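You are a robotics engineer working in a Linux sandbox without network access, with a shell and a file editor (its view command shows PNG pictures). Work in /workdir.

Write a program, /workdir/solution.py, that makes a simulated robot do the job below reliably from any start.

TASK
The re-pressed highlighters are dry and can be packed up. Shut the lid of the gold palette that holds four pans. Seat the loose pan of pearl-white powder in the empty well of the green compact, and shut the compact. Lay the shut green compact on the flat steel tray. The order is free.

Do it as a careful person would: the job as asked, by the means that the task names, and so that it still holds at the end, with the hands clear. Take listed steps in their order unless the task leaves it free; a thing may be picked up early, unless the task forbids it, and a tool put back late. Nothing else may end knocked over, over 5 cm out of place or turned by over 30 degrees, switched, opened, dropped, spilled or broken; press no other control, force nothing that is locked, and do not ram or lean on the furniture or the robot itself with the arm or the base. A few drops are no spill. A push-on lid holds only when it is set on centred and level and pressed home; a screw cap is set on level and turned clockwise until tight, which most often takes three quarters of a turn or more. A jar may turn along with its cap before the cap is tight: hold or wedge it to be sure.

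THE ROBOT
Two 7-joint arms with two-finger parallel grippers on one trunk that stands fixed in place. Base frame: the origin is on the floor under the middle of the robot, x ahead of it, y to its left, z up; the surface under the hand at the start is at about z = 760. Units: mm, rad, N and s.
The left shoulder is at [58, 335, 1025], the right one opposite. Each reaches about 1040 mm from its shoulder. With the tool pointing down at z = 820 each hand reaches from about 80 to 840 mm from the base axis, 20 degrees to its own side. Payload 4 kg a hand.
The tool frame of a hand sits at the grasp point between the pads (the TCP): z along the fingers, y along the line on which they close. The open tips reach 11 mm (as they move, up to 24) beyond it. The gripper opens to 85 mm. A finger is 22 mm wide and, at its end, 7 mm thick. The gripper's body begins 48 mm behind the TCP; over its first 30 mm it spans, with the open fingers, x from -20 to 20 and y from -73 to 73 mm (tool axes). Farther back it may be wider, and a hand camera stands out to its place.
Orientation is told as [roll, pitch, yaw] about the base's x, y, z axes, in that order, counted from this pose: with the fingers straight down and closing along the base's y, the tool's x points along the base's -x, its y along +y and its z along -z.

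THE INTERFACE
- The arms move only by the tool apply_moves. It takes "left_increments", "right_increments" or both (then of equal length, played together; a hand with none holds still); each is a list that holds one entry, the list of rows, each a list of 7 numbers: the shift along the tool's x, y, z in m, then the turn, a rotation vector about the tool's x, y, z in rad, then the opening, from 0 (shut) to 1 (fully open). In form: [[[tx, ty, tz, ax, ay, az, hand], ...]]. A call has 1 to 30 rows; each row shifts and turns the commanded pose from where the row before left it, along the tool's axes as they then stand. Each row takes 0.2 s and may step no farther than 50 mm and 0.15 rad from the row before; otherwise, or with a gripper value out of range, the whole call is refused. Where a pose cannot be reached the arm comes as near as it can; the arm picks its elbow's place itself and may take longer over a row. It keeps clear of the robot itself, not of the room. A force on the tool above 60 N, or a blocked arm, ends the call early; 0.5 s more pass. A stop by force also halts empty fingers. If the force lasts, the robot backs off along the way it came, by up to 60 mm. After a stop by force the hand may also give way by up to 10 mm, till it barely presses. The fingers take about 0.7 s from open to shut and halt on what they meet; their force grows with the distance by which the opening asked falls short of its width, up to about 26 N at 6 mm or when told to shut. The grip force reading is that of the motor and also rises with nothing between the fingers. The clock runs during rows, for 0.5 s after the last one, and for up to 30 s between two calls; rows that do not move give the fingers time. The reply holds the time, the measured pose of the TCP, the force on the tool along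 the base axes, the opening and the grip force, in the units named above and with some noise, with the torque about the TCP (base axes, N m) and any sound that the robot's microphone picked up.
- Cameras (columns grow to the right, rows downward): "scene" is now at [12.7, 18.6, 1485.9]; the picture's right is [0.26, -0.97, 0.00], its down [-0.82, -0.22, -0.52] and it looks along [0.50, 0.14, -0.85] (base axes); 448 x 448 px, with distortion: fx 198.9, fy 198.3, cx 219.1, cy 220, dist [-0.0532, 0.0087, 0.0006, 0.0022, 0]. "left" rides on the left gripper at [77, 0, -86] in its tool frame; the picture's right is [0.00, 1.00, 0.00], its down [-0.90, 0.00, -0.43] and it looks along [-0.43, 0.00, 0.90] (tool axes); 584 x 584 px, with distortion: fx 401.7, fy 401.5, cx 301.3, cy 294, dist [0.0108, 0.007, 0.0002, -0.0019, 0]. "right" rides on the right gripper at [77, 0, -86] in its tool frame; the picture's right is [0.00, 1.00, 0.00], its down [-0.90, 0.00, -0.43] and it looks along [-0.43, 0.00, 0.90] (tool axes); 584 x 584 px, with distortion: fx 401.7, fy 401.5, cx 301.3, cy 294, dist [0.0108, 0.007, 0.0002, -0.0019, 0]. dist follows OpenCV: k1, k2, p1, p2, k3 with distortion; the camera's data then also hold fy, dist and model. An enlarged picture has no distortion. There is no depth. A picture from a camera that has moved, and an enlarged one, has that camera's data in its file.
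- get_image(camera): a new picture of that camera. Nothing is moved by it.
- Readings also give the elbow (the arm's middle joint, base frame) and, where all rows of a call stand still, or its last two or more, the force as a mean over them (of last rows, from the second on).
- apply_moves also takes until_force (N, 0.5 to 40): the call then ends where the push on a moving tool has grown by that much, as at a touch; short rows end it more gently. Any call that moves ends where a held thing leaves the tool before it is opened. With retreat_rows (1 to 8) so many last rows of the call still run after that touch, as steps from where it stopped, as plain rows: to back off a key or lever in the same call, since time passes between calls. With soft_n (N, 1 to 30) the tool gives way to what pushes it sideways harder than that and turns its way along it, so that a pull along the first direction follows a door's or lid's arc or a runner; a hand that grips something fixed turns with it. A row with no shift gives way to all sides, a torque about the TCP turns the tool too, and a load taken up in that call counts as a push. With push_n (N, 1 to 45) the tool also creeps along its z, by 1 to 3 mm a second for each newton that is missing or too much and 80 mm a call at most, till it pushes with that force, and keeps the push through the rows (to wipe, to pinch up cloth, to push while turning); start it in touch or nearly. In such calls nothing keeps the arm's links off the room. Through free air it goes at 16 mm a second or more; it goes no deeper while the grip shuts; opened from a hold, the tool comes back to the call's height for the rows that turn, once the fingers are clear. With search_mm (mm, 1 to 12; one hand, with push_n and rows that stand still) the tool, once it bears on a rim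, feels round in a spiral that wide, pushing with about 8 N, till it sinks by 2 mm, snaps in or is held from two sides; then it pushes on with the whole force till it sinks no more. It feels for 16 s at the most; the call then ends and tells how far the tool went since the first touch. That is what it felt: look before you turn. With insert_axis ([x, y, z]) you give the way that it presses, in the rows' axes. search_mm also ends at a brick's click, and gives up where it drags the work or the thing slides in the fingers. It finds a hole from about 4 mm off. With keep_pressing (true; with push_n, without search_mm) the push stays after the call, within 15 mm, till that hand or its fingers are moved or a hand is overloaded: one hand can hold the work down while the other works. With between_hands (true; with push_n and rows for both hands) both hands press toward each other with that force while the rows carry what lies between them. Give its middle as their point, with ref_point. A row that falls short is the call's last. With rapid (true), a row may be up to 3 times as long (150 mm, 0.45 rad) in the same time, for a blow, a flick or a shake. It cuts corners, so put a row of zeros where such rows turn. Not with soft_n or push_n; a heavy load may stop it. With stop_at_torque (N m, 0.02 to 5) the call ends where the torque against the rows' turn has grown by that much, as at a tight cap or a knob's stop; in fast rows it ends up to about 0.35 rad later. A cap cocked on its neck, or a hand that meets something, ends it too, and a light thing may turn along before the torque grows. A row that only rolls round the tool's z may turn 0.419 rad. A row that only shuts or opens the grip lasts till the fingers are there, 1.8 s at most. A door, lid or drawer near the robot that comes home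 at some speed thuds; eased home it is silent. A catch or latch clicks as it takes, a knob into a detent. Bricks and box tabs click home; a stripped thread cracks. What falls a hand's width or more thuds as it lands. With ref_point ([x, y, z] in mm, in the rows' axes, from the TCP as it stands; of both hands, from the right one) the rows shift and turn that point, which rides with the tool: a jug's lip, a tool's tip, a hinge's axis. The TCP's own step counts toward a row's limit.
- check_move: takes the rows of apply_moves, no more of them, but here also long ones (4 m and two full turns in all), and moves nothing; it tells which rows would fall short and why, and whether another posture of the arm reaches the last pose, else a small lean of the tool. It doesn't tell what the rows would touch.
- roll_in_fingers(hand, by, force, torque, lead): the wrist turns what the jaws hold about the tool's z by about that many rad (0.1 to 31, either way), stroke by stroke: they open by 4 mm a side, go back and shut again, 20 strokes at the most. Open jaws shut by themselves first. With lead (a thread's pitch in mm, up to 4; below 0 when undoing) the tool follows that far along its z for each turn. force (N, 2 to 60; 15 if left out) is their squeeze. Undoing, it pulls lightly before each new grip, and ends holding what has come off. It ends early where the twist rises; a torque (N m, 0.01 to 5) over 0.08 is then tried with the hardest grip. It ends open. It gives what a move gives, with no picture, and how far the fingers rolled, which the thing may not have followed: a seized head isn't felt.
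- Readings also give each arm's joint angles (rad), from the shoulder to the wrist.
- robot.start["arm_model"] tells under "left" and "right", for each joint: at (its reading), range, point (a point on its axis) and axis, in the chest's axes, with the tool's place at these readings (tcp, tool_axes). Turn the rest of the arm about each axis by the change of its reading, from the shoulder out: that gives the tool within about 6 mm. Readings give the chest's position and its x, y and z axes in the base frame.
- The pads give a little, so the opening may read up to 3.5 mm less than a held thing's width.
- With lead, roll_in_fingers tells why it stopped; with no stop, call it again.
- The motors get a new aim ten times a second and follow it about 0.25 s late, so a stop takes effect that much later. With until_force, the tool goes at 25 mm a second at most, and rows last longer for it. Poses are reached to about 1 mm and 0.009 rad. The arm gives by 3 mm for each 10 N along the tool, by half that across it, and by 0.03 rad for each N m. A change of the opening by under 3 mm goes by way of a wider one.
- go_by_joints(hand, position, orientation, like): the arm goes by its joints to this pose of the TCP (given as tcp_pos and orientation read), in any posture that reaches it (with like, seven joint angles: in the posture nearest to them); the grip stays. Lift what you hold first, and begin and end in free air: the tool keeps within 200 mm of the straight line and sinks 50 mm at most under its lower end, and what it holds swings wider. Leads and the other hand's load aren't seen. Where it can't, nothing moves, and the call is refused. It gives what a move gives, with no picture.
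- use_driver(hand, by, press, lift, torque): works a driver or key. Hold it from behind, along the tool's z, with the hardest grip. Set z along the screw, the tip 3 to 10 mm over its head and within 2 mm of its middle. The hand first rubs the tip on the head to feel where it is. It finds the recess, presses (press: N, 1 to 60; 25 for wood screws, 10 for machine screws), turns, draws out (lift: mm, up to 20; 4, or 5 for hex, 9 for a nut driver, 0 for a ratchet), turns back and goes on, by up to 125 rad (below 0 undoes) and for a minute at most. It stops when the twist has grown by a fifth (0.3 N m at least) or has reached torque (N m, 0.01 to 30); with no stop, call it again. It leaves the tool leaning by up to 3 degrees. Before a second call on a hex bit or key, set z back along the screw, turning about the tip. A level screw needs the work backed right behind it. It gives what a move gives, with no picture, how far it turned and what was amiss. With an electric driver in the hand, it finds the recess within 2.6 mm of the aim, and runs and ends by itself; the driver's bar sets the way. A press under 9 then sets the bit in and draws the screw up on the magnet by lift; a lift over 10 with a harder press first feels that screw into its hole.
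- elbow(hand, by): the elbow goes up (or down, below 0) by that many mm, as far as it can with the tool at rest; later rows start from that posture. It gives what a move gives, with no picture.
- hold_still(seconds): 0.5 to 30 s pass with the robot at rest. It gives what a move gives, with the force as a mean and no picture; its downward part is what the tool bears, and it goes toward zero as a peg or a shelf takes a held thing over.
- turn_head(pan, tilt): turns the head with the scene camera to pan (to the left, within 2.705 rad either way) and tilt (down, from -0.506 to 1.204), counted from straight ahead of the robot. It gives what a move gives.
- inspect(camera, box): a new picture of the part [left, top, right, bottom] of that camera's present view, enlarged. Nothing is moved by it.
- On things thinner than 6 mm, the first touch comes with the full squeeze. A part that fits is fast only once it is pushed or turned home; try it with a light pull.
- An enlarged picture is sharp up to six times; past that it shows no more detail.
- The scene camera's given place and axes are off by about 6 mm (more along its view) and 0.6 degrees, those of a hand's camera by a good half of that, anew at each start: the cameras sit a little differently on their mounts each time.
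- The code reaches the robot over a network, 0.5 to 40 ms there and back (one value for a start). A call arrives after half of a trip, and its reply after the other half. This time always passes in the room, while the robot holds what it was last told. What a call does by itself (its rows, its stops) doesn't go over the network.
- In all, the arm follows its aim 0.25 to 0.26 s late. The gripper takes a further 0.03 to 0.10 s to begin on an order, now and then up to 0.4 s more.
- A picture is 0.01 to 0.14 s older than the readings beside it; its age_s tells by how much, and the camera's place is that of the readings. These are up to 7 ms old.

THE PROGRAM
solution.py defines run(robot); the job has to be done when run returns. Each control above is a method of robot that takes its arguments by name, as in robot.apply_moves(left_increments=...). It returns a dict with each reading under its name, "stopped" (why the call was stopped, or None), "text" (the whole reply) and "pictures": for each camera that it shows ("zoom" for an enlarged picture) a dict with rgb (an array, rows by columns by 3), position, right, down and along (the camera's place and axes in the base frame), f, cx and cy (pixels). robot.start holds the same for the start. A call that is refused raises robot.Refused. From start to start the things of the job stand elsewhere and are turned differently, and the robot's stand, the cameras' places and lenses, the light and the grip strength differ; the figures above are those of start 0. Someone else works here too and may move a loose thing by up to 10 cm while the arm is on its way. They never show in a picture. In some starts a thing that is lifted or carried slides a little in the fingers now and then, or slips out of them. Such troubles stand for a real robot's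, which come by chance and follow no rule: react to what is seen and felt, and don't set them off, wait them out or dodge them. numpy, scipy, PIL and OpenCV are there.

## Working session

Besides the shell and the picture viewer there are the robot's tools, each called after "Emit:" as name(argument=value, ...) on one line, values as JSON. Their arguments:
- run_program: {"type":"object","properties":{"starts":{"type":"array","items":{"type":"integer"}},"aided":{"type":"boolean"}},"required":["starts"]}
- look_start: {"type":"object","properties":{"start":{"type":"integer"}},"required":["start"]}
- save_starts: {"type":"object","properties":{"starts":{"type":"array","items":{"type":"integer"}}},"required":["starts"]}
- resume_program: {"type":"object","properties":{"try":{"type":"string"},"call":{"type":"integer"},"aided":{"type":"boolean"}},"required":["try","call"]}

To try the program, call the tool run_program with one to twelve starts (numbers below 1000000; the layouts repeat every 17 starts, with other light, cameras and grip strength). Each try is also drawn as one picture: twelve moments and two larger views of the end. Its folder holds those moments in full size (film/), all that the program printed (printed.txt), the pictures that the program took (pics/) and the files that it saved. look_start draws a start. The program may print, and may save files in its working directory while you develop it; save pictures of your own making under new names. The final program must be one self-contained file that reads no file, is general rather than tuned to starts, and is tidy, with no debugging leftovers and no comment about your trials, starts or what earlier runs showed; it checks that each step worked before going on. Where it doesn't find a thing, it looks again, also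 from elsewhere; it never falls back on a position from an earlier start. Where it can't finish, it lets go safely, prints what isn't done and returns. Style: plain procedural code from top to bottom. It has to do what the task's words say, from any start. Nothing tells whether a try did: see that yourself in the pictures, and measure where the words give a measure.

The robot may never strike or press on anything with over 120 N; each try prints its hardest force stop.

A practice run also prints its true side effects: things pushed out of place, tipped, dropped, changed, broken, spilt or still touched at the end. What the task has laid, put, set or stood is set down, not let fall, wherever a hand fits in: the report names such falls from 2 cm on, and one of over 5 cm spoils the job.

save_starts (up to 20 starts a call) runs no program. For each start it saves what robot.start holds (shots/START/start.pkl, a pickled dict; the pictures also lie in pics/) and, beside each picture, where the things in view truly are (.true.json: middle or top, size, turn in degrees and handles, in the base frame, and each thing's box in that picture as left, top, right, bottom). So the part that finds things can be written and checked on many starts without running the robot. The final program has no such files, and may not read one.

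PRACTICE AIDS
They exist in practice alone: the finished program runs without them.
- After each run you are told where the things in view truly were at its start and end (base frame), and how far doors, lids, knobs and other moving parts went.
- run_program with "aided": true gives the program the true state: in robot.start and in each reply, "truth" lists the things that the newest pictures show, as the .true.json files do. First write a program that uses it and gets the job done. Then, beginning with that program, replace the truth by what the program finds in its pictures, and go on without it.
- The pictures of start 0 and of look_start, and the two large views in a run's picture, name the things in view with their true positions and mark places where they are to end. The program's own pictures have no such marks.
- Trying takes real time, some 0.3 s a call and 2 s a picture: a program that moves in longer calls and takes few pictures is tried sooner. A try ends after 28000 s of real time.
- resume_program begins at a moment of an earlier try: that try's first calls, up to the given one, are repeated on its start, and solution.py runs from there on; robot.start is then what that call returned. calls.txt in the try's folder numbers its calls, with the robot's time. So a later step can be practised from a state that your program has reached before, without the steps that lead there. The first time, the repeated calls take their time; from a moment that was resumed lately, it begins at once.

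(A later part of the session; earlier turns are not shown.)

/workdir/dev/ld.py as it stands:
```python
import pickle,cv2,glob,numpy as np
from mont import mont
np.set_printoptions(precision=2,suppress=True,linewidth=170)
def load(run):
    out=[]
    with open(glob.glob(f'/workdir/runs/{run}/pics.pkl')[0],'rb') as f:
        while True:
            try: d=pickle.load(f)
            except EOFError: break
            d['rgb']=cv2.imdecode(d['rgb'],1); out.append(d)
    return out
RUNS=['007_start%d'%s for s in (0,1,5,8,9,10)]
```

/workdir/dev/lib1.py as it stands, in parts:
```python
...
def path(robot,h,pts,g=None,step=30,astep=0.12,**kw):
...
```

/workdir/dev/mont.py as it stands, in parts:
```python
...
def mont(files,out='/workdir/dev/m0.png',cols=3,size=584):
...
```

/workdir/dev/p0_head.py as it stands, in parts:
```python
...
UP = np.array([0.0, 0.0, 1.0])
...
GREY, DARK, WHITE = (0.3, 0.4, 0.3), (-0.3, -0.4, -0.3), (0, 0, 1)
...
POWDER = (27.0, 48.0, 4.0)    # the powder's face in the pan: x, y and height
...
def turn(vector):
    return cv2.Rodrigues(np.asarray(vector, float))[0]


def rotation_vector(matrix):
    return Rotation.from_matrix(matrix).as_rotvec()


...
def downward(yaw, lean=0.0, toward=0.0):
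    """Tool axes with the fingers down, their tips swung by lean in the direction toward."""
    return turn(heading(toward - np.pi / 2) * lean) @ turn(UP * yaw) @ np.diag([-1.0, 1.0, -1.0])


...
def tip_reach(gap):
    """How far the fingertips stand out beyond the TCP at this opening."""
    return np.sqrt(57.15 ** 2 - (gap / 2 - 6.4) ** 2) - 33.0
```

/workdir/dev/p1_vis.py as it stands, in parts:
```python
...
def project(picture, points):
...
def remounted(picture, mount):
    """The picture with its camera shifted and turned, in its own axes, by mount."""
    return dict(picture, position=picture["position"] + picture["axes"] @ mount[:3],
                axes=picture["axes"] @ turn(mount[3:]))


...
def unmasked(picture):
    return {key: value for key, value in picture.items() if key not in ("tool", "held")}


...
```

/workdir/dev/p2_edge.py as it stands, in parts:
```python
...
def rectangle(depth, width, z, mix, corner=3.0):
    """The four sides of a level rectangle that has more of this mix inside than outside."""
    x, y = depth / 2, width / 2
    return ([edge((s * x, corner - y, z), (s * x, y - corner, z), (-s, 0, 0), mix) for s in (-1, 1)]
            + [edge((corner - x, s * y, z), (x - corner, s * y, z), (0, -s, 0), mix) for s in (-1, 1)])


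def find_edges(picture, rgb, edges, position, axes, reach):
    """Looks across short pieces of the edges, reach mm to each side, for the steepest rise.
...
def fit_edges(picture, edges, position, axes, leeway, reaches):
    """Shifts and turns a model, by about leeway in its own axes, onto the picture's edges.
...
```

Emit:
run_program(starts=[19,17])

```text
start 19: the program ran to its end; ended at 298 s after 163 calls; force stops 0; side effects: none; picture: runs/008_start19/film.png
truly, at the start (base frame, mm): palette lid middle [790.0, 13.0, 804.0], turned to 105.0 degrees (shut 0.0, open 180.0); pearl highlighter pan middle [506.0, -409.0, 762.0], turned -21.0 degrees; well of the compact top [568.0, -203.0, 763.0], turned 175.0 degrees; compact lid middle [565.0, -242.0, 792.0], turned to 110.1 degrees (shut 0.0, open 110.0); powder compact middle [568.0, -203.0, 764.0], turned 175.0 degrees; drying tray top [470.0, 193.0, 761.0], turned 126.0 degrees; drying tray middle [470.0, 193.0, 764.0], turned 126.0 degrees; peach highlighter pan middle [742.0, 54.0, 771.0], turned -87.0 degrees; lipstick cap middle [785.0, 185.0, 775.0], turned 86.0 degrees; silicone applicator brush middle [792.0, 219.0, 769.0], turned 0.0 degrees; makeup spatula middle [786.0, 235.0, 767.0], turned -1.0 degrees; copper highlighter pan middle [773.0, 56.0, 771.0], turned -87.0 degrees; ribbed hand towel middle [798.0, 100.0, 763.0], its own corners [[655.0, 273.0, 763.0], [665.0, -76.0, 763.0], [924.0, -88.0, 763.0], [920.0, 283.0, 763.0]], 100% lying open; highlighter palette middle [788.0, 57.0, 770.0], turned -87.0 degrees; lipstick middle [819.0, 182.0, 775.0], turned 86.0 degrees; bronze highlighter pan middle [803.0, 58.0, 771.0], turned -87.0 degrees
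truly, at the end (base frame, mm): palette lid middle [788.0, 57.0, 776.0], turned to -0.0 degrees (shut 0.0, open 180.0); pearl highlighter pan middle [470.0, 192.0, 766.0], turned -53.0 degrees; well of the compact top [471.0, 192.0, 764.0], turned 127.0 degrees; compact lid middle [471.0, 192.0, 772.0], turned to 0.0 degrees (shut 0.0, open 110.0); powder compact middle [471.0, 192.0, 765.0], turned 127.0 degrees; drying tray top [470.0, 193.0, 761.0], turned 126.0 degrees; sticky note middle [500.0, 600.0, 760.0], its own corners [[462.0, 635.0, 760.0], [465.0, 562.0, 760.0], [538.0, 564.0, 760.0], [535.0, 638.0, 760.0]], 100% lying open; sticky note middle [500.0, 700.0, 760.0], its own corners [[461.0, 734.0, 760.0], [466.0, 661.0, 760.0], [539.0, 666.0, 760.0], [534.0, 739.0, 760.0]], 100% lying open; sponge middle [690.0, -600.0, 776.0]
truly, parts that move: palette lid turns from 0 (shut) to 180 (open) degrees: 105 at the start, -0 to 105 on the way, -0 at the end; compact lid turns from 0 (shut) to 110 (open) degrees: 110.1 at the start, -0 to 110.1 on the way, 0 at the end; digital scale tare button slides from 0 (shut) to 2 (open) mm: -0 at the start, -0 to -0 on the way, -0 at the end; compact lid turns from 0 (shut) to 110 (open) degrees: 110.1 at the start, 110.1 to 110.2 on the way, 110.2 at the end; compact lid turns from 0 (shut) to 110 (open) degrees: -0 at the start, -0 to -0 on the way, -0 at the end; dial turns from 0 (shut) to 355 (open) degrees: 0 at the start, 0 to 0 on the way, 0 at the end; compact lid turns from 0 (shut) to 110 (open) degrees: -0 at the start, -0 to -0 on the way, -0 at the end; compact lid turns from 0 (shut) to 110 (open) degrees: 110.4 at the start, 110.4 to 110.4 on the way, 110.4 at the end
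 0.24  0.67  0.    1.24 -0.    1.23  0.01]
[ 181.4]   ASTRAY [ 568.8 -205.8  926.2] [ 567.1 -201.7  925. ] [0.246, 0.606, 0.023, 1.41, -0.021, 1.126, 1.169]
[ 186.4]   pic 20
[ 186.4] spot compact 0.67 [ 566.73 -203.67  760.     -1.65] 1.9
[ 186.4] choose right 0.75 [-0.07  0.67 -0.    1.63 -0.42  0.89  1.84]
[ 198.5]   lid gap 72.1
[ 203.9] choose right 0.81 [ 0.24  0.67  0.    1.24 -0.    1.23  0.01]
[ 210.0]   pic 21
[ 210.0] spot compact 0.63 [ 566.73 -203.67  760.     -1.71] 1.1
[ 210.0] choose right 0.96 [ 0.18  0.62 -0.    1.52  0.    1.    1.25]
[ 225.1]   stopped None click
[ 227.3]   stopped stopped in row 8 (right hand): the force on the tool changed by as much as was asked; the commanded pose now lies on the row's line, as far along as the tool got None
[ 227.3]   touch 773.19 [-0.3, 0.4, 0.9]
[ 228.4] choose right 0.81 [ 0.24  0.67  0.    1.24 -0.    1.23  0.01]
[ 234.7]   pic 22
[ 234.7] spot compact 0.8 [ 568.23 -202.17  760.      1.46] 0.0
[ 234.7] ===== lay_on_tray
[ 234.7] map tray 0.84 [466.   194.   760.     0.65]
[ 234.7] choose left 0.92 [ 0.32  0.46 -0.    1.61  0.    1.07  0.01]
[ 243.3]   mount left [ 0.73  3.43  0.89 -0.03 -0.22  2.33] 0.72
[ 243.3]   pic 23
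[ 243.3] spot tray 0.93 [470.5  192.5  760.     0.64] 0.0
[ 243.3] choose right 0.81 [ 0.24  0.67  0.    1.24 -0.    1.23  0.01]
[ 251.5]   pic 24
[ 251.5] spot compact 0.8 [ 568.23 -202.17  760.      1.47] 0.0
[ 251.5] choose right 0.83 [ 0.24  0.79  0.    1.55 -0.    0.8   1.23]
[ 257.8]   pic 25
[ 257.8] measure compact 0.83 [ 567.23 -201.17  760.      1.45]
[ 265.6]   stopped stopped in row 19 (right hand): the force on the tool changed by as much as was asked; the commanded pose now lies on the row's line, as far along as the tool got None
[ 265.6]   touch 759.98 [0.7, 0.1, 0.7]
[ 268.2]   gripped 72.1 26.0 761.24
[ 274.5]   pic 26
[ 277.7]   stopped stopped in row 13 (right hand): the force on the tool changed by as much as was asked; the commanded pose now lies on the row's line, as far along as the tool got None
[ 277.7]   touch 762.54 [0.0, 0.5, 0.1]
[ 281.9] choose left 0.93 [ 0.32  0.47 -0.    1.6   0.    1.07  0.01]
[ 291.5]   mount left [ 0.47  2.52  1.28 -0.13 -0.5   1.35] 0.72
[ 291.5]   pic 27
[ 291.5] spot tray 0.86 [470.5  192.5  760.     0.64] 0.0
[ 291.5] choose left 0.94 [ 0.32  0.47 -0.    1.59  0.    1.07  0.01]
[ 293.6]   mount left [ 0.52  2.96 -0.51  0.63 -0.16  0.28] 0.72
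[ 293.6]   pic 28
[ 293.6] spot compact 0.88 [470.1  191.1  760.     0.65] 0.0

start 17: the program ran to its end; ended at 508 s after 351 calls; force stops 0; side effects: none; picture: runs/008_start17/film.png
truly, at the start (base frame, mm): palette lid middle [790.0, -37.0, 804.0], turned to 105.0 degrees (shut 0.0, open 180.0); pearl highlighter pan middle [607.0, -25.0, 762.0], turned 172.0 degrees; well of the compact top [530.0, 0.0, 763.0], turned -120.0 degrees; compact lid middle [563.0, -19.0, 792.0], turned to 110.1 degrees (shut 0.0, open 110.0); powder compact middle [530.0, 0.0, 764.0], turned -120.0 degrees; drying tray top [469.0, 268.0, 761.0], turned -121.0 degrees; drying tray middle [469.0, 268.0, 764.0], turned -121.0 degrees; paper towel middle [773.0, -255.0, 761.0], its own corners [[752.0, -177.0, 764.0], [697.0, -283.0, 760.0], [795.0, -333.0, 760.0], [849.0, -227.0, 761.0]], 100% lying open; peach highlighter pan middle [742.0, 4.0, 771.0], turned -87.0 degrees; copper highlighter pan middle [773.0, 6.0, 771.0], turned -87.0 degrees; silicone applicator brush middle [792.0, 169.0, 769.0], turned 0.0 degrees; makeup spatula middle [785.0, 185.0, 767.0], turned -1.0 degrees; lipstick cap middle [785.0, 135.0, 775.0], turned 86.0 degrees; highlighter palette middle [788.0, 7.0, 770.0], turned -87.0 degrees; pan tamper middle [800.0, -395.0, 789.0], turned -75.0 degrees; bronze highlighter pan middle [803.0, 8.0, 771.0], turned -87.0 degrees
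truly, at the end (base frame, mm): palette lid middle [788.0, 6.0, 776.0], turned to -0.0 degrees (shut 0.0, open 180.0); pearl highlighter pan middle [481.0, -146.0, 768.0], turned -179.0 degrees; well of the compact top [482.0, -145.0, 763.0], turned -179.0 degrees; compact lid middle [483.0, -183.0, 792.0], turned to 110.5 degrees (shut 0.0, open 110.0); powder compact middle [482.0, -145.0, 764.0], turned -179.0 degrees; drying tray top [469.0, 268.0, 761.0], turned -121.0 degrees; sticky note middle [500.0, 550.0, 760.0], its own corners [[462.0, 585.0, 760.0], [465.0, 512.0, 760.0], [538.0, 514.0, 760.0], [535.0, 588.0, 760.0]], 100% lying open; sticky note middle [500.0, 650.0, 760.0], its own corners [[461.0, 684.0, 760.0], [466.0, 611.0, 760.0], [539.0, 616.0, 760.0], [534.0, 689.0, 760.0]], 100% lying open; sponge middle [690.0, -650.0, 776.0]; drying tray middle [469.0, 268.0, 764.0], turned -121.0 degrees
truly, parts that move: palette lid turns from 0 (shut) to 180 (open) degrees: 105 at the start, -0 to 105 on the way, -0 at the end; compact lid turns from 0 (shut) to 110 (open) degrees: 110.1 at the start, 110.1 to 110.5 on the way, 110.5 at the end; compact lid turns from 0 (shut) to 110 (open) degrees: 110.3 at the start, 110.3 to 110.3 on the way, 110.3 at the end; compact lid turns from 0 (shut) to 110 (open) degrees: -0 at the start, -0 to -0 on the way, -0 at the end
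 453.4]   touch 768.01 [0.0, -0.4, 0.1]
[ 453.4]   off [ 0.18  0.34 -2.6 ]
[ 454.4]   stopped stopped in row 3 (right hand): the force on the tool changed by as much as was asked; the commanded pose now lies on the row's line, as far along as the tool got None
[ 454.4]   touch 768.01 [-0.3, 0.6, 0.8]
[ 458.3] choose right 0.93 [ 0.41  0.53 -0.    1.5   0.    1.11  0.01]
[ 463.3]   pic 61
[ 463.3] spot compact 0.64 [ 478.51 -146.3   760.     -1.52] 1.87
[ 463.3] choose right 0.93 [ 0.41  0.53 -0.    1.5   0.    1.11  0.01]
[ 465.7]   pic 62
[ 465.7] spot pan 0.9 [ 477.01 -147.8   760.      1.57] 0.0
[ 465.7] choose right 0.73 [ 0.41  0.69 -0.    1.8   0.    0.65  1.21]
[ 471.2]   ASTRAY [ 477.4 -150.2  845. ] [ 478.51 -146.3   845.  ] [0.37, 0.585, -0.049, 1.768, 0.037, 0.789, 1.185]
[ 471.2]   pic 63
[ 471.2] measure pan 0.94 [ 480.01 -147.8   760.      1.57]
[ 471.2]   pic 64
[ 471.2]   fit [ 480.81 -144.61  767.94] [0.01 0.31 0.95] 1.0
[ 477.3]   stopped stopped in row 12 (right hand): the force on the tool changed by as much as was asked; the commanded pose now lies on the row's line, as far along as the tool got None
[ 477.3]   touch 770.55 [0.3, -1.0, 1.6]
[ 478.6] choose right 0.74 [ 0.41  0.68 -0.    1.79  0.    0.67  1.18]
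[ 482.4]   pic 65
[ 482.4] measure pan 0.94 [ 480.81 -148.61  760.      1.6 ]
[ 482.4]   pic 66
[ 482.4]   fit [ 480.6  -145.24  766.63] [-0.    0.38  0.92] 1.0
[ 488.9]   stopped stopped in row 14 (right hand): the force on the tool changed by as much as was asked; the commanded pose now lies on the row's line, as far along as the tool got None
[ 488.9]   touch 767.74 [0.8, 0.7, -0.1]
[ 491.0]   gripped 48.5 17.2 768.21
[ 493.2]   pic 67
[ 493.2]   pic 68
[ 493.2]   sight pan [-0.44 -0.3  23.65] [ 0.   -0.31 -0.01] 1.0 well [ 480.89 -144.47  759.  ] [ 2.38  1.83 -1.  ] -0.018 1.0
[ 496.3]   settled 2 [ 0.21 -0.02  0.07] [-0. -0.  0.]
[ 499.2]   stopped stopped in row 12 (right hand): the force on the tool changed by as much as was asked; the commanded pose now lies on the row's line, as far along as the tool got None
[ 499.2]   touch 768.01 [0.1, 0.2, 0.6]
[ 499.2]   off [-0.29  0.28 -8.53]
[ 500.2]   stopped stopped in row 3 (right hand): the force on the tool changed by as much as was asked; the commanded pose now lies on the row's line, as far along as the tool got None
[ 500.2]   touch 767.81 [0.2, -0.2, -0.4]
Not done: seating the pan; shutting the compact; laying the compact on the tray (the pan did not go into the well).
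```

```bash
cd /workdir; grep -v -e choose -e 'pic ' -e 'force on the tool changed' runs/008_start19/printed.txt | cut -c1-200 | head -75; echo; grep -v -e choose -e 'force on the tool changed' runs/008_start17/printed.txt | cut -c1-200 | head -110 | tail -90
```

```text
[  16.6] ===== shut_palette
[  16.6] map palette 0.72 [780.    60.   765.    -1.53]
[  22.3]   mount left [-0.55  2.19  2.66 -0.17 -0.03 -0.02] 0.94
[  22.3] spot palette 0.78 [787.5  55.5 765.   -1.5] 1.78
[  38.2]   stopped None click
[  41.0]   touch 778.18 [0.1, 0.1, 3.2]
[  47.1]   mount left [-0.85  2.52  1.69  0.02  0.02  0.11] 0.94
[  47.1] spot palette 0.68 [789.    57.   765.     1.63] 0.0
[  47.1] ===== seat_pan
[  47.1] map compact 0.72 [ 566.   -200.    760.     -1.68]
[  56.8]   mount right [-1.17 -0.09 -5.81  0.39 -0.27 -0.32] 0.94
[  56.8] spot compact 0.81 [ 567.5  -203.    760.     -1.67] 1.9
[  56.8] map pan 0.72 [ 502.  -404.   760.     1.1]
[  60.2]   mount right [-1.31 -0.4  -5.72  0.28 -0.03 -0.42] 0.91
[  60.2] spot pan 0.84 [ 505.   -408.5   760.      1.25] 0.0
[  66.5]   mount right [-2.05 -0.31 -5.78  0.32  0.09 -0.27] 1.0
[  66.5] measure pan 0.83 [ 506.   -409.5   760.      1.18]
[  66.5]   fit [ 506.35 -408.98  760.54] [-0. -0.  1.] 1.0
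[  73.6]   touch 759.84 [-0.2, 0.4, 0.6]
[  75.7]   gripped 49.1 25.6 761.11
[  78.5]   stopped stopped in row 6 (right hand): the held thing left the tool; the commanded pose is now the measured one None
[  78.5]   LOST 46.2 stopped in row 6 (right hand): the held thing left the tool; the commanded pose is now the measured one
[  81.7]   touch 763.89 [-1.0, 0.7, 0.4]
[  91.3]   mount right [-1.04 -0.25 -5.78  0.43 -0.15 -0.31] 0.94
[  91.3] spot compact 0.81 [ 567.5  -203.    760.     -1.66] 1.88
[  95.4]   mount right [-1.15 -0.56 -5.7   0.27 -0.25 -0.35] 1.0
[  95.4] spot pan 0.84 [ 558.8  -387.4   760.      1.25] 0.0
[ 102.4] measure pan 0.83 [ 560.8  -389.4   760.      1.29]
[ 102.4]   fit [ 560.89 -388.27  760.34] [-0. -0.  1.] 1.0
[ 109.1]   touch 759.74 [0.7, -0.3, -1.0]
[ 111.9]   gripped 48.7 25.7 760.74
[ 117.4]   stopped stopped in row 19 (right hand): the held thing left the tool; the commanded pose is now the measured one None
[ 117.4]   LOST 42.0 stopped in row 19 (right hand): the held thing left the tool; the commanded pose is now the measured one
[ 126.5] spot compact 0.8 [ 566.   -203.    760.     -1.61] 1.92
[ 130.0] spot pan 0.83 [ 658.7  -187.9   760.      1.44] 0.0
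[ 135.9] measure pan 0.83 [ 659.7 -189.9  760.     1.4]
[ 135.9]   fit [ 660.52 -187.87  760.36] [ 0. -0.  1.] 1.0
[ 142.8]   touch 759.82 [0.3, 0.1, -0.1]
[ 144.8]   gripped 48.8 25.7 760.46
[ 148.1]   sight pan [ 0.46  0.47 20.85] [ 0.   -0.13 -0.  ] 1.0 well [ 568.23 -203.67  759.66] [ 2.23 -0.67 -0.34] -0.035 1.0
[ 152.1]   settled 3 [ 0.26  0.05 -0.08] [-0. -0.  0.]
[ 154.1]   touch 767.86 [-0.2, 0.4, -0.8]
[ 154.1]   off [-0.44  1.75 -3.28]
[ 155.0]   touch 767.86 [0.0, 0.0, 0.6]
[ 164.3] spot compact 0.67 [ 566.73 -203.67  760.     -1.67] 1.9
[ 166.8] spot pan 0.86 [ 565.23 -203.67  760.      1.56] 0.0
[ 172.6] measure pan 0.81 [ 567.23 -206.67  760.      1.48]
[ 172.6]   fit [ 567.69 -203.32  764.05] [0.04 0.05 1.  ] 1.0
[ 178.5]   touch 767.66 [-0.3, -1.0, 0.7]
[ 179.9] ===== shut_compact
[ 181.4]   ASTRAY [ 568.8 -205.8  926.2] [ 567.1 -201.7  925. ] [0.246, 0.606, 0.023, 1.41, -0.021, 1.126, 1.169]
[ 186.4] spot compact 0.67 [ 566.73 -203.67  760.     -1.65] 1.9
[ 198.5]   lid gap 72.1
[ 210.0] spot compact 0.63 [ 566.73 -203.67  760.     -1.71] 1.1
[ 225.1]   stopped None click
[ 227.3]   touch 773.19 [-0.3, 0.4, 0.9]
[ 234.7] spot compact 0.8 [ 568.23 -202.17  760.      1.46] 0.0
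[ 234.7] ===== lay_on_tray
[ 234.7] map tray 0.84 [466.   194.   760.     0.65]
[ 243.3]   mount left [ 0.73  3.43  0.89 -0.03 -0.22  2.33] 0.72
[ 243.3] spot tray 0.93 [470.5  192.5  760.     0.64] 0.0
[ 251.5] spot compact 0.8 [ 568.23 -202.17  760.      1.47] 0.0
[ 257.8] measure compact 0.83 [ 567.23 -201.17  760.      1.45]
[ 265.6]   touch 759.98 [0.7, 0.1, 0.7]
[ 268.2]   gripped 72.1 26.0 761.24
[ 277.7]   touch 762.54 [0.0, 0.5, 0.1]
[ 291.5]   mount left [ 0.47  2.52  1.28 -0.13 -0.5   1.35] 0.72
[ 291.5] spot tray 0.86 [470.5  192.5  760.     0.64] 0.0
[ 293.6]   mount left [ 0.52  2.96 -0.51  0.63 -0.16  0.28] 0.72
[ 293.6] spot compact 0.88 [470.1  191.1  760.     0.65] 0.0

[  71.3]   pic 4
[  71.3] spot pan 0.79 [606.   -24.5  760.     1.46] 0.0
[  76.5] aside (np.float32(148.5303), (np.float64(480.0), np.float64(-140.0), np.float64(760.0)))
[  84.5]   mount right [ 1.44  0.92  1.7  -0.23 -0.26  0.13] 1.0
[  84.5]   pic 5
[  84.5] measure compact 0.79 [531.     0.5  760.    -0.53]
[  91.3]   touch 767.58 [0.0, 0.7, 0.2]
[  93.3]   gripped 66.3 0.3 767.9
[ 107.6]   mount left [-2.64 -0.38 -3.07  0.28  0.34 -0.28] 0.84
[ 107.6]   pic 6
[ 107.6] spot compact 0.73 [573.    56.   760.    -1.08] 1.92
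[ 117.5]   mount right [ 2.57  0.93  2.16  0.62 -0.38  0.13] 0.97
[ 117.5]   pic 7
[ 117.5] spot pan 0.81 [606.   -26.   760.     1.46] 0.0
[ 122.9] aside (np.float32(217.76842), (np.float64(480.0), np.float64(-140.0), np.float64(760.0)))
[ 132.6]   mount left [-2.84 -1.17 -3.06 -0.42  0.88 -0.01] 1.0
[ 132.6]   pic 8
[ 132.6] measure compact 0.78 [574.    55.   760.    -1.11]
[ 140.8]   touch 759.63 [-1.0, 0.7, 0.6]
[ 143.1]   gripped 72.4 17.2 761.33
[ 151.5]   touch 761.33 [-0.1, -0.5, 0.8]
[ 168.0]   pic 9
[ 168.0] spot compact 0.79 [ 478.3  -146.4   760.     -1.58] 1.86
[ 172.4]   pic 10
[ 172.4] spot pan 0.82 [606.   -26.   760.     1.43] 0.0
[ 177.5]   pic 11
[ 177.5] measure pan 0.84 [606.  -26.  760.    1.4]
[ 177.5]   pic 12
[ 177.5]   fit [606.76 -24.49 760.1 ] [ 0. -0.  1.] 1.0
[ 184.6]   touch 759.79 [-0.1, -0.3, 1.0]
[ 186.8]   gripped 49.2 17.5 761.33
[ 190.6]   pic 13
[ 190.6]   pic 14
[ 190.6]   sight pan [ 1.82  0.21 21.7 ] [ 0.   -0.12 -0.01] 1.0 well [ 479.5  -144.33  759.78] [ 1.2   2.07 -0.22] 0.034 1.0
[ 197.3]   settled 5 [ 0.48 -0.32  0.05] [ 0. -0. -0.]
[ 199.1]   touch 769.53 [0.3, -0.5, 1.0]
[ 199.1]   off [ 0.68  0.08 -2.35]
[ 201.3]   pic 15
[ 201.3]   pic 16
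[ 201.3]   sight pan [ 2.02  0.1  22.13] [ 0.   -0.12 -0.01] 1.0 well [ 479.57 -144.72  759.02] [ 0.07 -0.38 -0.98] -0.001 1.0
[ 207.2]   settled 5 [-0.14  0.03  0.28] [-0.    0.01  0.  ]
[ 208.8]   touch 769.23 [0.2, -0.4, 0.6]
[ 208.8]   off [-0.24  0.23 -3.12]
[ 211.0]   pic 17
[ 211.0]   pic 18
[ 211.0]   sight pan [ 1.82 -0.42 22.1 ] [ 0.   -0.12 -0.01] 1.0 well [ 479.11 -145.    758.79] [-0.45 -0.29 -1.21] 0.001 1.0
[ 217.7]   settled 5 [-0.38 -0.65 -0.05] [ 0.   -0.   -0.01]
[ 219.3]   touch 769.33 [0.8, -0.1, -0.4]
[ 219.3]   off [-1.68 -0.85 -2.85]
[ 221.6]   pic 19
[ 221.6]   pic 20
[ 221.6]   sight pan [ 1.62 -0.37 21.92] [ 0.01 -0.12 -0.01] 1.0 well [ 479.02 -145.16  758.91] [-0.09 -0.16 -1.09] -0.0 1.0
[ 223.8]   touch 769.23 [0.2, -0.7, 0.2]
[ 232.4]   pic 21
[ 232.4] spot compact 0.63 [ 477.52 -146.66  760.     -1.53] 1.86
[ 234.6]   pic 22
[ 234.6] spot pan 0.95 [ 474.52 -125.66  760.      1.57] 0.0
[ 239.9]   pic 23
[ 239.9] measure pan 0.86 [ 478.52 -128.66  760.      1.62]
[ 239.9]   pic 24
[ 239.9]   fit [ 478.04 -123.87  768.32] [-0.    0.15  0.99] 1.0
[ 246.5]   touch 767.94 [0.2, -0.1, -0.8]
[ 248.6]   gripped 49.2 17.2 768.53
[ 250.6]   pic 25
[ 250.6]   pic 26
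[ 250.6]   sight pan [-0.28  0.28 21.53] [-0.   -0.12  0.  ] 1.0 well [ 479.15 -145.27  758.85] [ 1.63  1.39 -1.15] -0.016 1.0
[ 257.4]   settled 5 [1.08 0.92 0.55] [ 0. -0. -0.]
[ 259.0]   touch 768.43 [0.3, -0.3, -0.4]
[ 259.0]   off [ 1.48 -0.08 -3.15]
[ 260.0]   touch 768.33 [-0.9, 0.4, 0.2]
[ 268.9]   pic 27
[ 268.9] spot compact 0.63 [ 479.15 -145.27  760.     -1.52] 1.88
[ 271.3]   pic 28
[ 271.3] spot pan 0.9 [ 476.15 -148.27  760.      1.58] 0.0
[ 276.9]   pic 29
[ 276.9] measure pan 0.91 [ 479.15 -150.27  760.      1.6 ]
[ 276.9]   pic 30
[ 276.9]   fit [ 479.   -145.72  768.09] [-0.02  0.3   0.95] 1.0
[ 282.9]   touch 771.04 [-0.4, -0.1, 0.2]
[ 287.9]   stopped None thud
[ 287.9]   pic 31
[ 287.9] measure pan 0.32 [ 486.   -221.72  760.      1.56]
[ 294.4]   pic 32
[ 294.4] spot compact 0.79 [ 479.15 -145.27  760.     -1.52] 1.88
[ 296.6]   pic 33
[ 296.6] spot pan 0.48 [ 647.   -127.72  760.      0.7 ] 0.0
[ 302.5]   pic 34
[ 302.5] spot pan 0.82 [ 645.5  -127.72  760.      0.74] 0.0
[ 307.9]   pic 35
[ 307.9] measure pan 0.82 [ 644.5  -128.72  760.      0.68]
```

View /workdir/runs/008_start19/film.png

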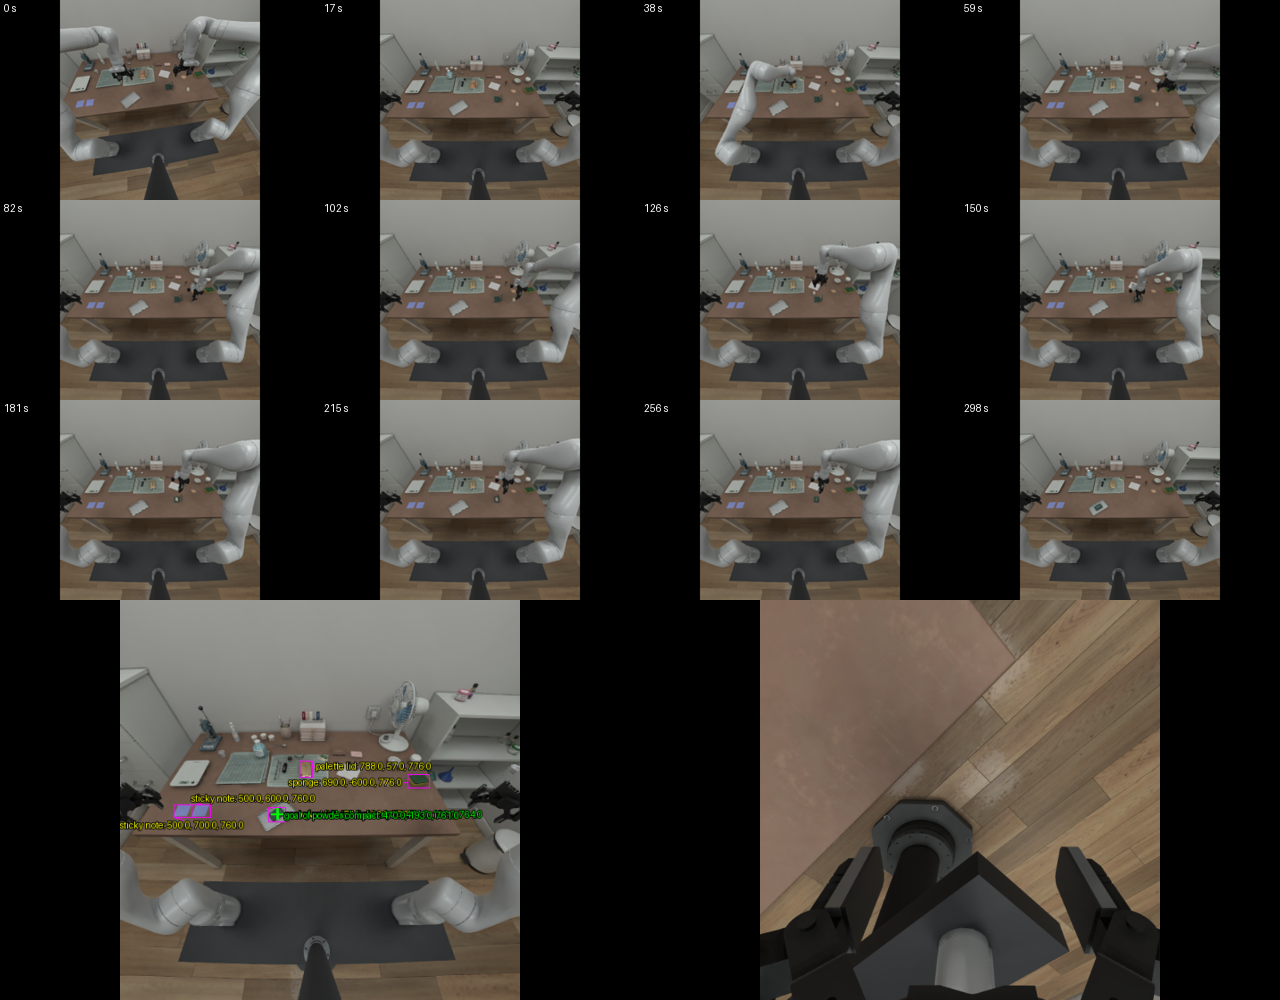

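```bash
cd /workdir/dev; grep -A1 -E '^(grip|lift|front|over|low|down|open)' ../runs/005_start2/printed.txt | cut -c1-170; cat > ld3.py <<'E'
import sys; sys.path.insert(0,'/workdir')
from ld import *
import time
exec(''.join(open('/workdir/dev/'+f).read() for f in ('p0_head.py','p1_vis.py','p2_edge.py','p3_move.py','p4_job.py')))
def log(*a): print(*a)
def cor(p): return remounted(p,np.median(p['mounts'],axis=0)) if p['mounts'] else p
def draw(p,edges,pos,R,im=None,col=(255,0,0)):
    im=p['rgb'].copy() if im is None else im
    for a,b,_,s in edges:
        uv=project(p,np.array([a,b])@R.T+pos)
        for t in np.linspace(0,1,12): cv2.circle(im,tuple(((uv[0]+t*(uv[1]-uv[0]))*16).astype(int)),12,col,-1,cv2.LINE_AA,4)
    return im
if __name__=='__main__':
    P=load(sys.argv[1]); idx=[int(i) for i in sys.argv[2:]]
    mont([P[i]['rgb'] for i in idx],cols=min(3,len(idx)) if len(idx)!=4 else 2,size=584 if len(idx)<=6 else 450)
E
python3 ld3.py 008_start17 5 6 14 16 24 30
```

```text
over pan t 18.1 [506.0, -409.2, 900.1] [-0.004, -0.003, -1.936] F [-0.2, 0.1, -0.3] gap 85.3 0.0 q [-0.19, 0.496, -0.019, 1.705, 0.014, 0.944, 1.37] stop None
830 t 19.2 [504.4, -410.2, 829.7] [0.003, -0.002, -1.936] F [-0.1, 0.3, 1.1] gap 62.4 0.1 q [-0.195, 0.604, -0.024, 1.798, 0.023, 0.738, 1.365] stop None
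--
grip t 25.8 [506.1, -409.3, 782.7] [0.002, 0.005, -1.941] F [0.2, 0.0, 0.0] gap 49.3 15.7 q [-0.201, 0.696, -0.03, 1.826, 0.026, 0.618, 1.36] stop None
     T pearl highlighter pan {'centre': [506.0, -409.0, 762.0], 'yaw': -21.0, 'tilt': 0, 'foot_top_z': [760.0, 764.0]}
lift t 27.2 [505.4, -409.4, 799.6] [0.002, 0.005, -1.941] F [-0.3, 0.4, -0.1] gap 49.3 15.1 q [-0.204, 0.661, -0.033, 1.817, 0.026, 0.66, 1.358] stop None
     T pearl highlighter pan {'centre': [506.0, -409.0, 779.0], 'yaw': -21.0, 'tilt': 0, 'foot_top_z': [777.0, 781.0]}
front t 35.3 [572.8, -162.8, 800.3] [0.003, 0.002, -1.663] F [-0.4, 1.3, -0.9] gap 49.3 14.8 q [0.265, 0.805, -0.08, 1.491, 0.077, 0.845, 1.107] stop None
     T pearl highlighter pan {'centre': [573.0, -163.0, 780.0], 'yaw': -5.0, 'tilt': 0, 'foot_top_z': [777.0, 782.0]}
over t 36.6 [567.1, -202.6, 800.5] [0.003, 0.004, -1.663] F [-0.3, 0.0, 0.1] gap 49.3 15.3 q [0.202, 0.775, -0.066, 1.555, 0.063, 0.808, 1.185] stop None
     T pearl highlighter pan {'centre': [567.0, -202.0, 780.0], 'yaw': -5.0, 'tilt': 0, 'foot_top_z': [778.0, 782.0]}
low t 37.8 [568.3, -202.9, 793.3] [0.003, 0.002, -1.663] F [-0.5, -0.3, -0.8] gap 49.3 15.6 q [0.202, 0.789, -0.066, 1.555, 0.065, 0.796, 1.185] stop None
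down t 40.7 [568.7, -202.8, 789.4] [0.003, 0.002, -1.663] F [0.1, 0.5, 0.5] gap 49.3 15.2 q [0.202, 0.796, -0.066, 1.555, 0.066, 0.787, 1.183] stop stopped in row 12 (rig
     T pearl highlighter pan {'centre': [569.0, -203.0, 769.0], 'yaw': -5.0, 'tilt': 0, 'foot_top_z': [766.0, 771.0]}
open t 41.9 [568.7, -202.9, 789.4] [0.003, 0.002, -1.663] F [-1.0, 0.0, 0.2] gap 58.3 0.1 q [0.202, 0.796, -0.066, 1.557, 0.066, 0.787, 1.183] stop None
     T pearl highlighter pan {'centre': [569.0, -203.0, 765.0], 'yaw': -5.0, 'tilt': 0, 'foot_top_z': [763.0, 767.0]}
```

View /workdir/dev/m0.png

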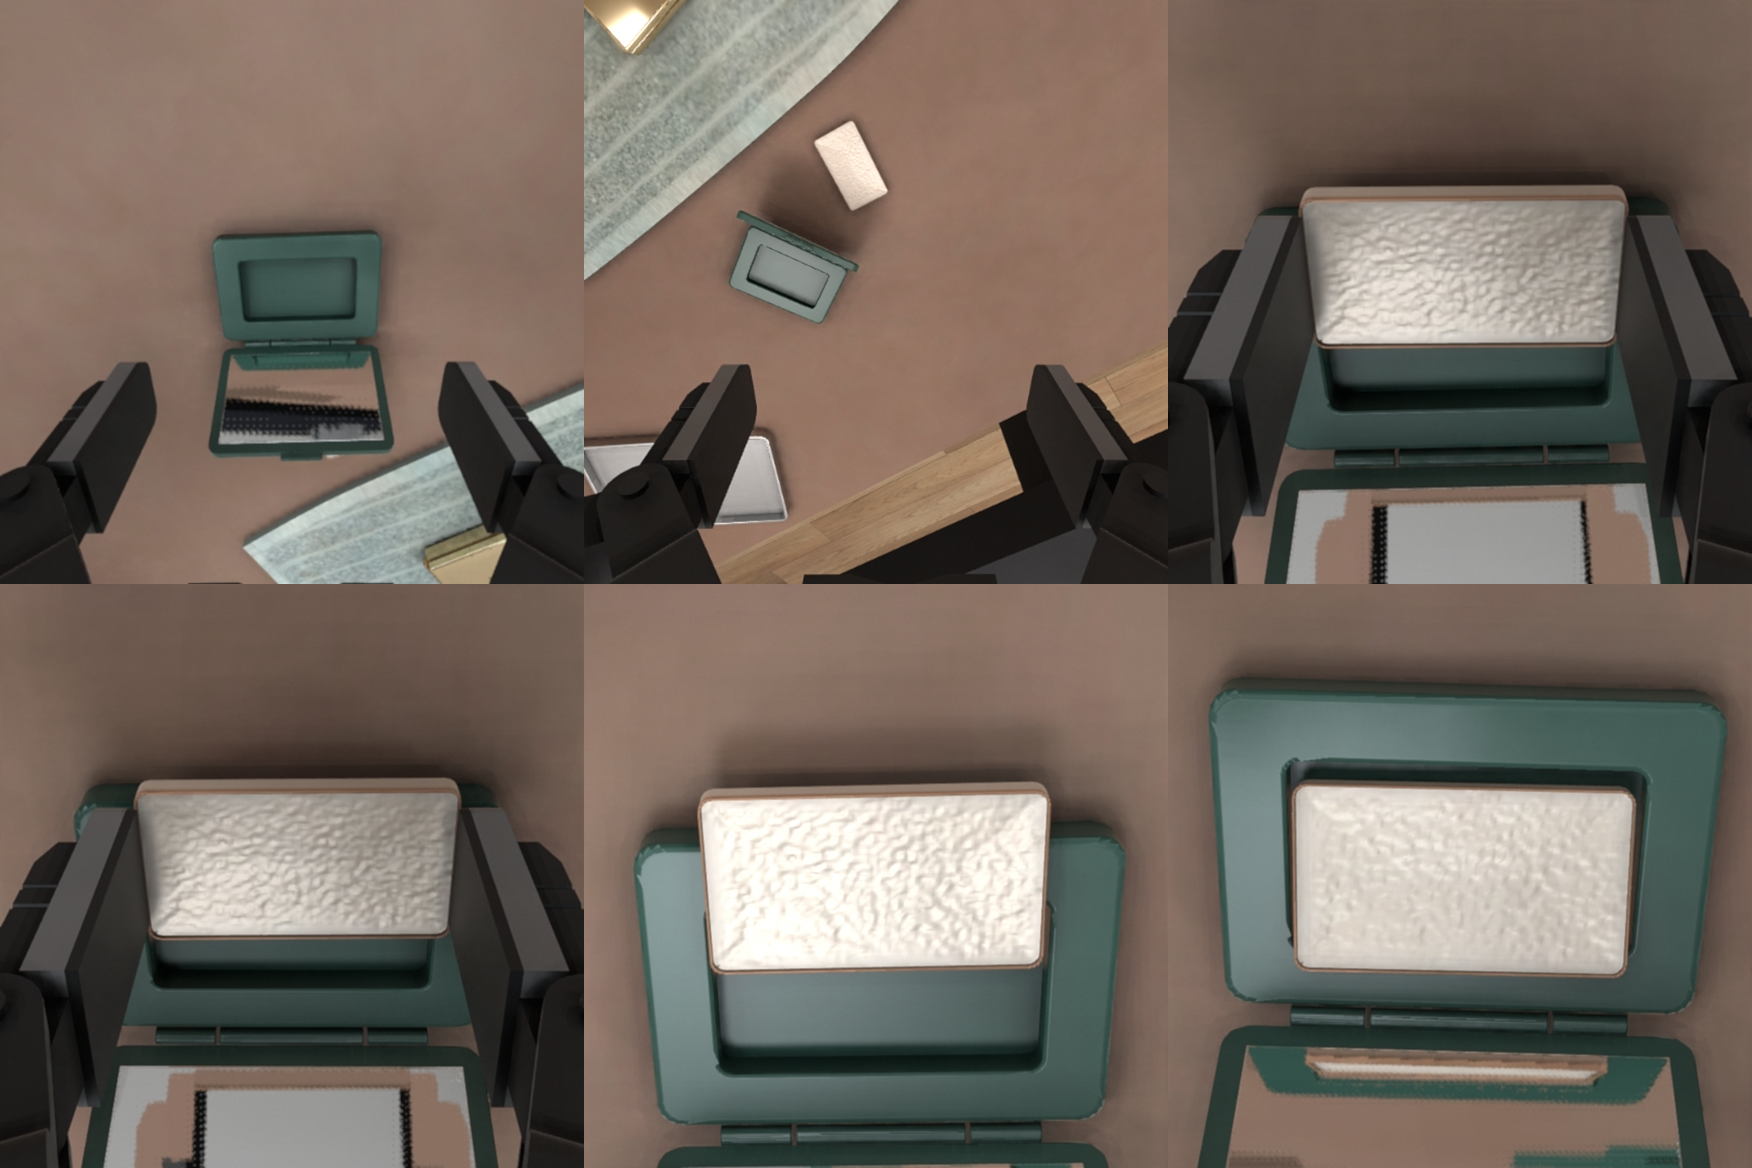

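```bash
cd /workdir/dev; cat > v3.py <<'E'
from ld3 import *
P=load('008_start17'); ims=[]
for i in (12,14,16,24,30):
    p=unmasked(cor(P[i])); tcp,tool=P[i]['tool']; E=rectangle(*POWDER,WHITE)
    if i in(14,16): pos,R=tcp+tool@(1.8,0,tip_reach(P[i]['gap'])+1.4),tool@downward(0)
    else: pos,R={12:([606.76,-24.49,760],1.43),24:([478.04,-123.87,768],1.6),30:([479,-145.7,766],1.6)}[i]; pos=np.array(pos); R=turn(UP*R)
    a,b,q=fit_edges(p,E,pos,R,[5,1,2,.01,.08,.02],(5,2,1,1)); print(i,(a-pos)@R,rotation_vector(R.T@b),q)
    im=draw(p,E,a,b,col=(0,0,255))
    a,b,q=fit_edges(p,E,pos,R,[5,1,2,.0001,.0001,.02],(5,2,1,1)); print(i,(a-pos)@R,rotation_vector(R.T@b),q)
    rgb=cv2.GaussianBlur(p['rgb'].astype(np.float32),(0,0),1.)
    for e in E:
        f=find_edges(p,rgb,[e],a,b,1.5); print('     ',(((project(p,f[:,:3]@b.T+a)-f[:,3:5])*f[:,5:7]).sum(1)/(p['f']/np.linalg.norm(a-p['position']))).round(2))
    im=draw(p,E,a,b,im); uv=project(p,a).astype(int); ims.append(im[uv[1]-130:uv[1]+130,uv[0]-200:uv[0]+200])
    ims[-1]=cv2.copyMakeBorder(ims[-1],0,140,0,0,0)
mont(ims[:4],cols=2,size=950)
E
python3 v3.py
```

```text
12 [0.  0.  0.1] [ 0. -0. -0.] 1.0
12 [-0.05  0.    0.01] [ 0. -0. -0.] 1.0
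      [-0.03 -0.02 -0.02 -0.01 -0.01 -0.02 -0.01 -0.   -0.01 -0.  ]
      [-0.   -0.01 -0.02 -0.03 -0.04 -0.   -0.02 -0.02 -0.02  0.03]
      [-0.01  0.01  0.02  0.02  0.02]
      [0.01 0.   0.02 0.02 0.01]
14 [-0.02  0.21  0.88] [-0.   -0.12  0.01] 1.0
14 [-1.2   0.2   0.71] [-0.   -0.    0.01] 0.6666666666666666
      [-0.02 -0.   -0.    0.01  0.02  0.02  0.01  0.02  0.03  0.03]
      [1.71 1.69 1.7  1.7  1.66 1.65 1.63 1.63 1.62 1.61]
      [-0.03 -0.01 -0.01  0.   -0.01]
      [ 0.03  0.02 -0.01 -0.03 -0.06]
16 [-0.22  0.1   0.45] [-0.   -0.12  0.01] 1.0
16 [-1.42  0.09  0.3 ] [-0.   -0.    0.01] 0.6666666666666666
      [-0.01 -0.    0.    0.02  0.02  0.02  0.01  0.02  0.03  0.03]
      [1.69 1.67 1.66 1.66 1.64 1.64 1.64 1.64 1.64 1.63]
      [-0.03 -0.02 -0.01 -0.   -0.01]
      [ 0.02  0.01 -0.02 -0.03 -0.07]
24 [-0.    0.    0.32] [-0.    0.16 -0.  ] 1.0
24 [1.21 0.01 0.16] [ 0.  0. -0.] 0.6666666666666666
      [1.45 1.47 1.46 1.46 1.46 1.45 1.45 1.45 1.46 1.46]
      [0.02 0.01 0.01 0.01 0.01 0.01 0.02 0.02 0.01 0.01]
      [-0.03 -0.01 -0.02 -0.01 -0.  ]
      [-0.01 -0.02 -0.02 -0.02  0.59]
30 [ 0.04 -0.03  2.2 ] [-0.01  0.3   0.  ] 1.0
30 [1.  0.1 1.6] [ 0.  0. -0.] 0.6
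      [1.44 1.44 1.44 1.45 1.45 1.46 1.46 1.47 1.45 1.45]
      [1.   1.   0.02 0.02 0.01 0.01 0.   0.01 0.01 0.02]
      [ 0.74  0.1  -0.01 -0.13 -0.25]
      [ 0.12  0.06 -0.05 -0.18 -0.28]
```

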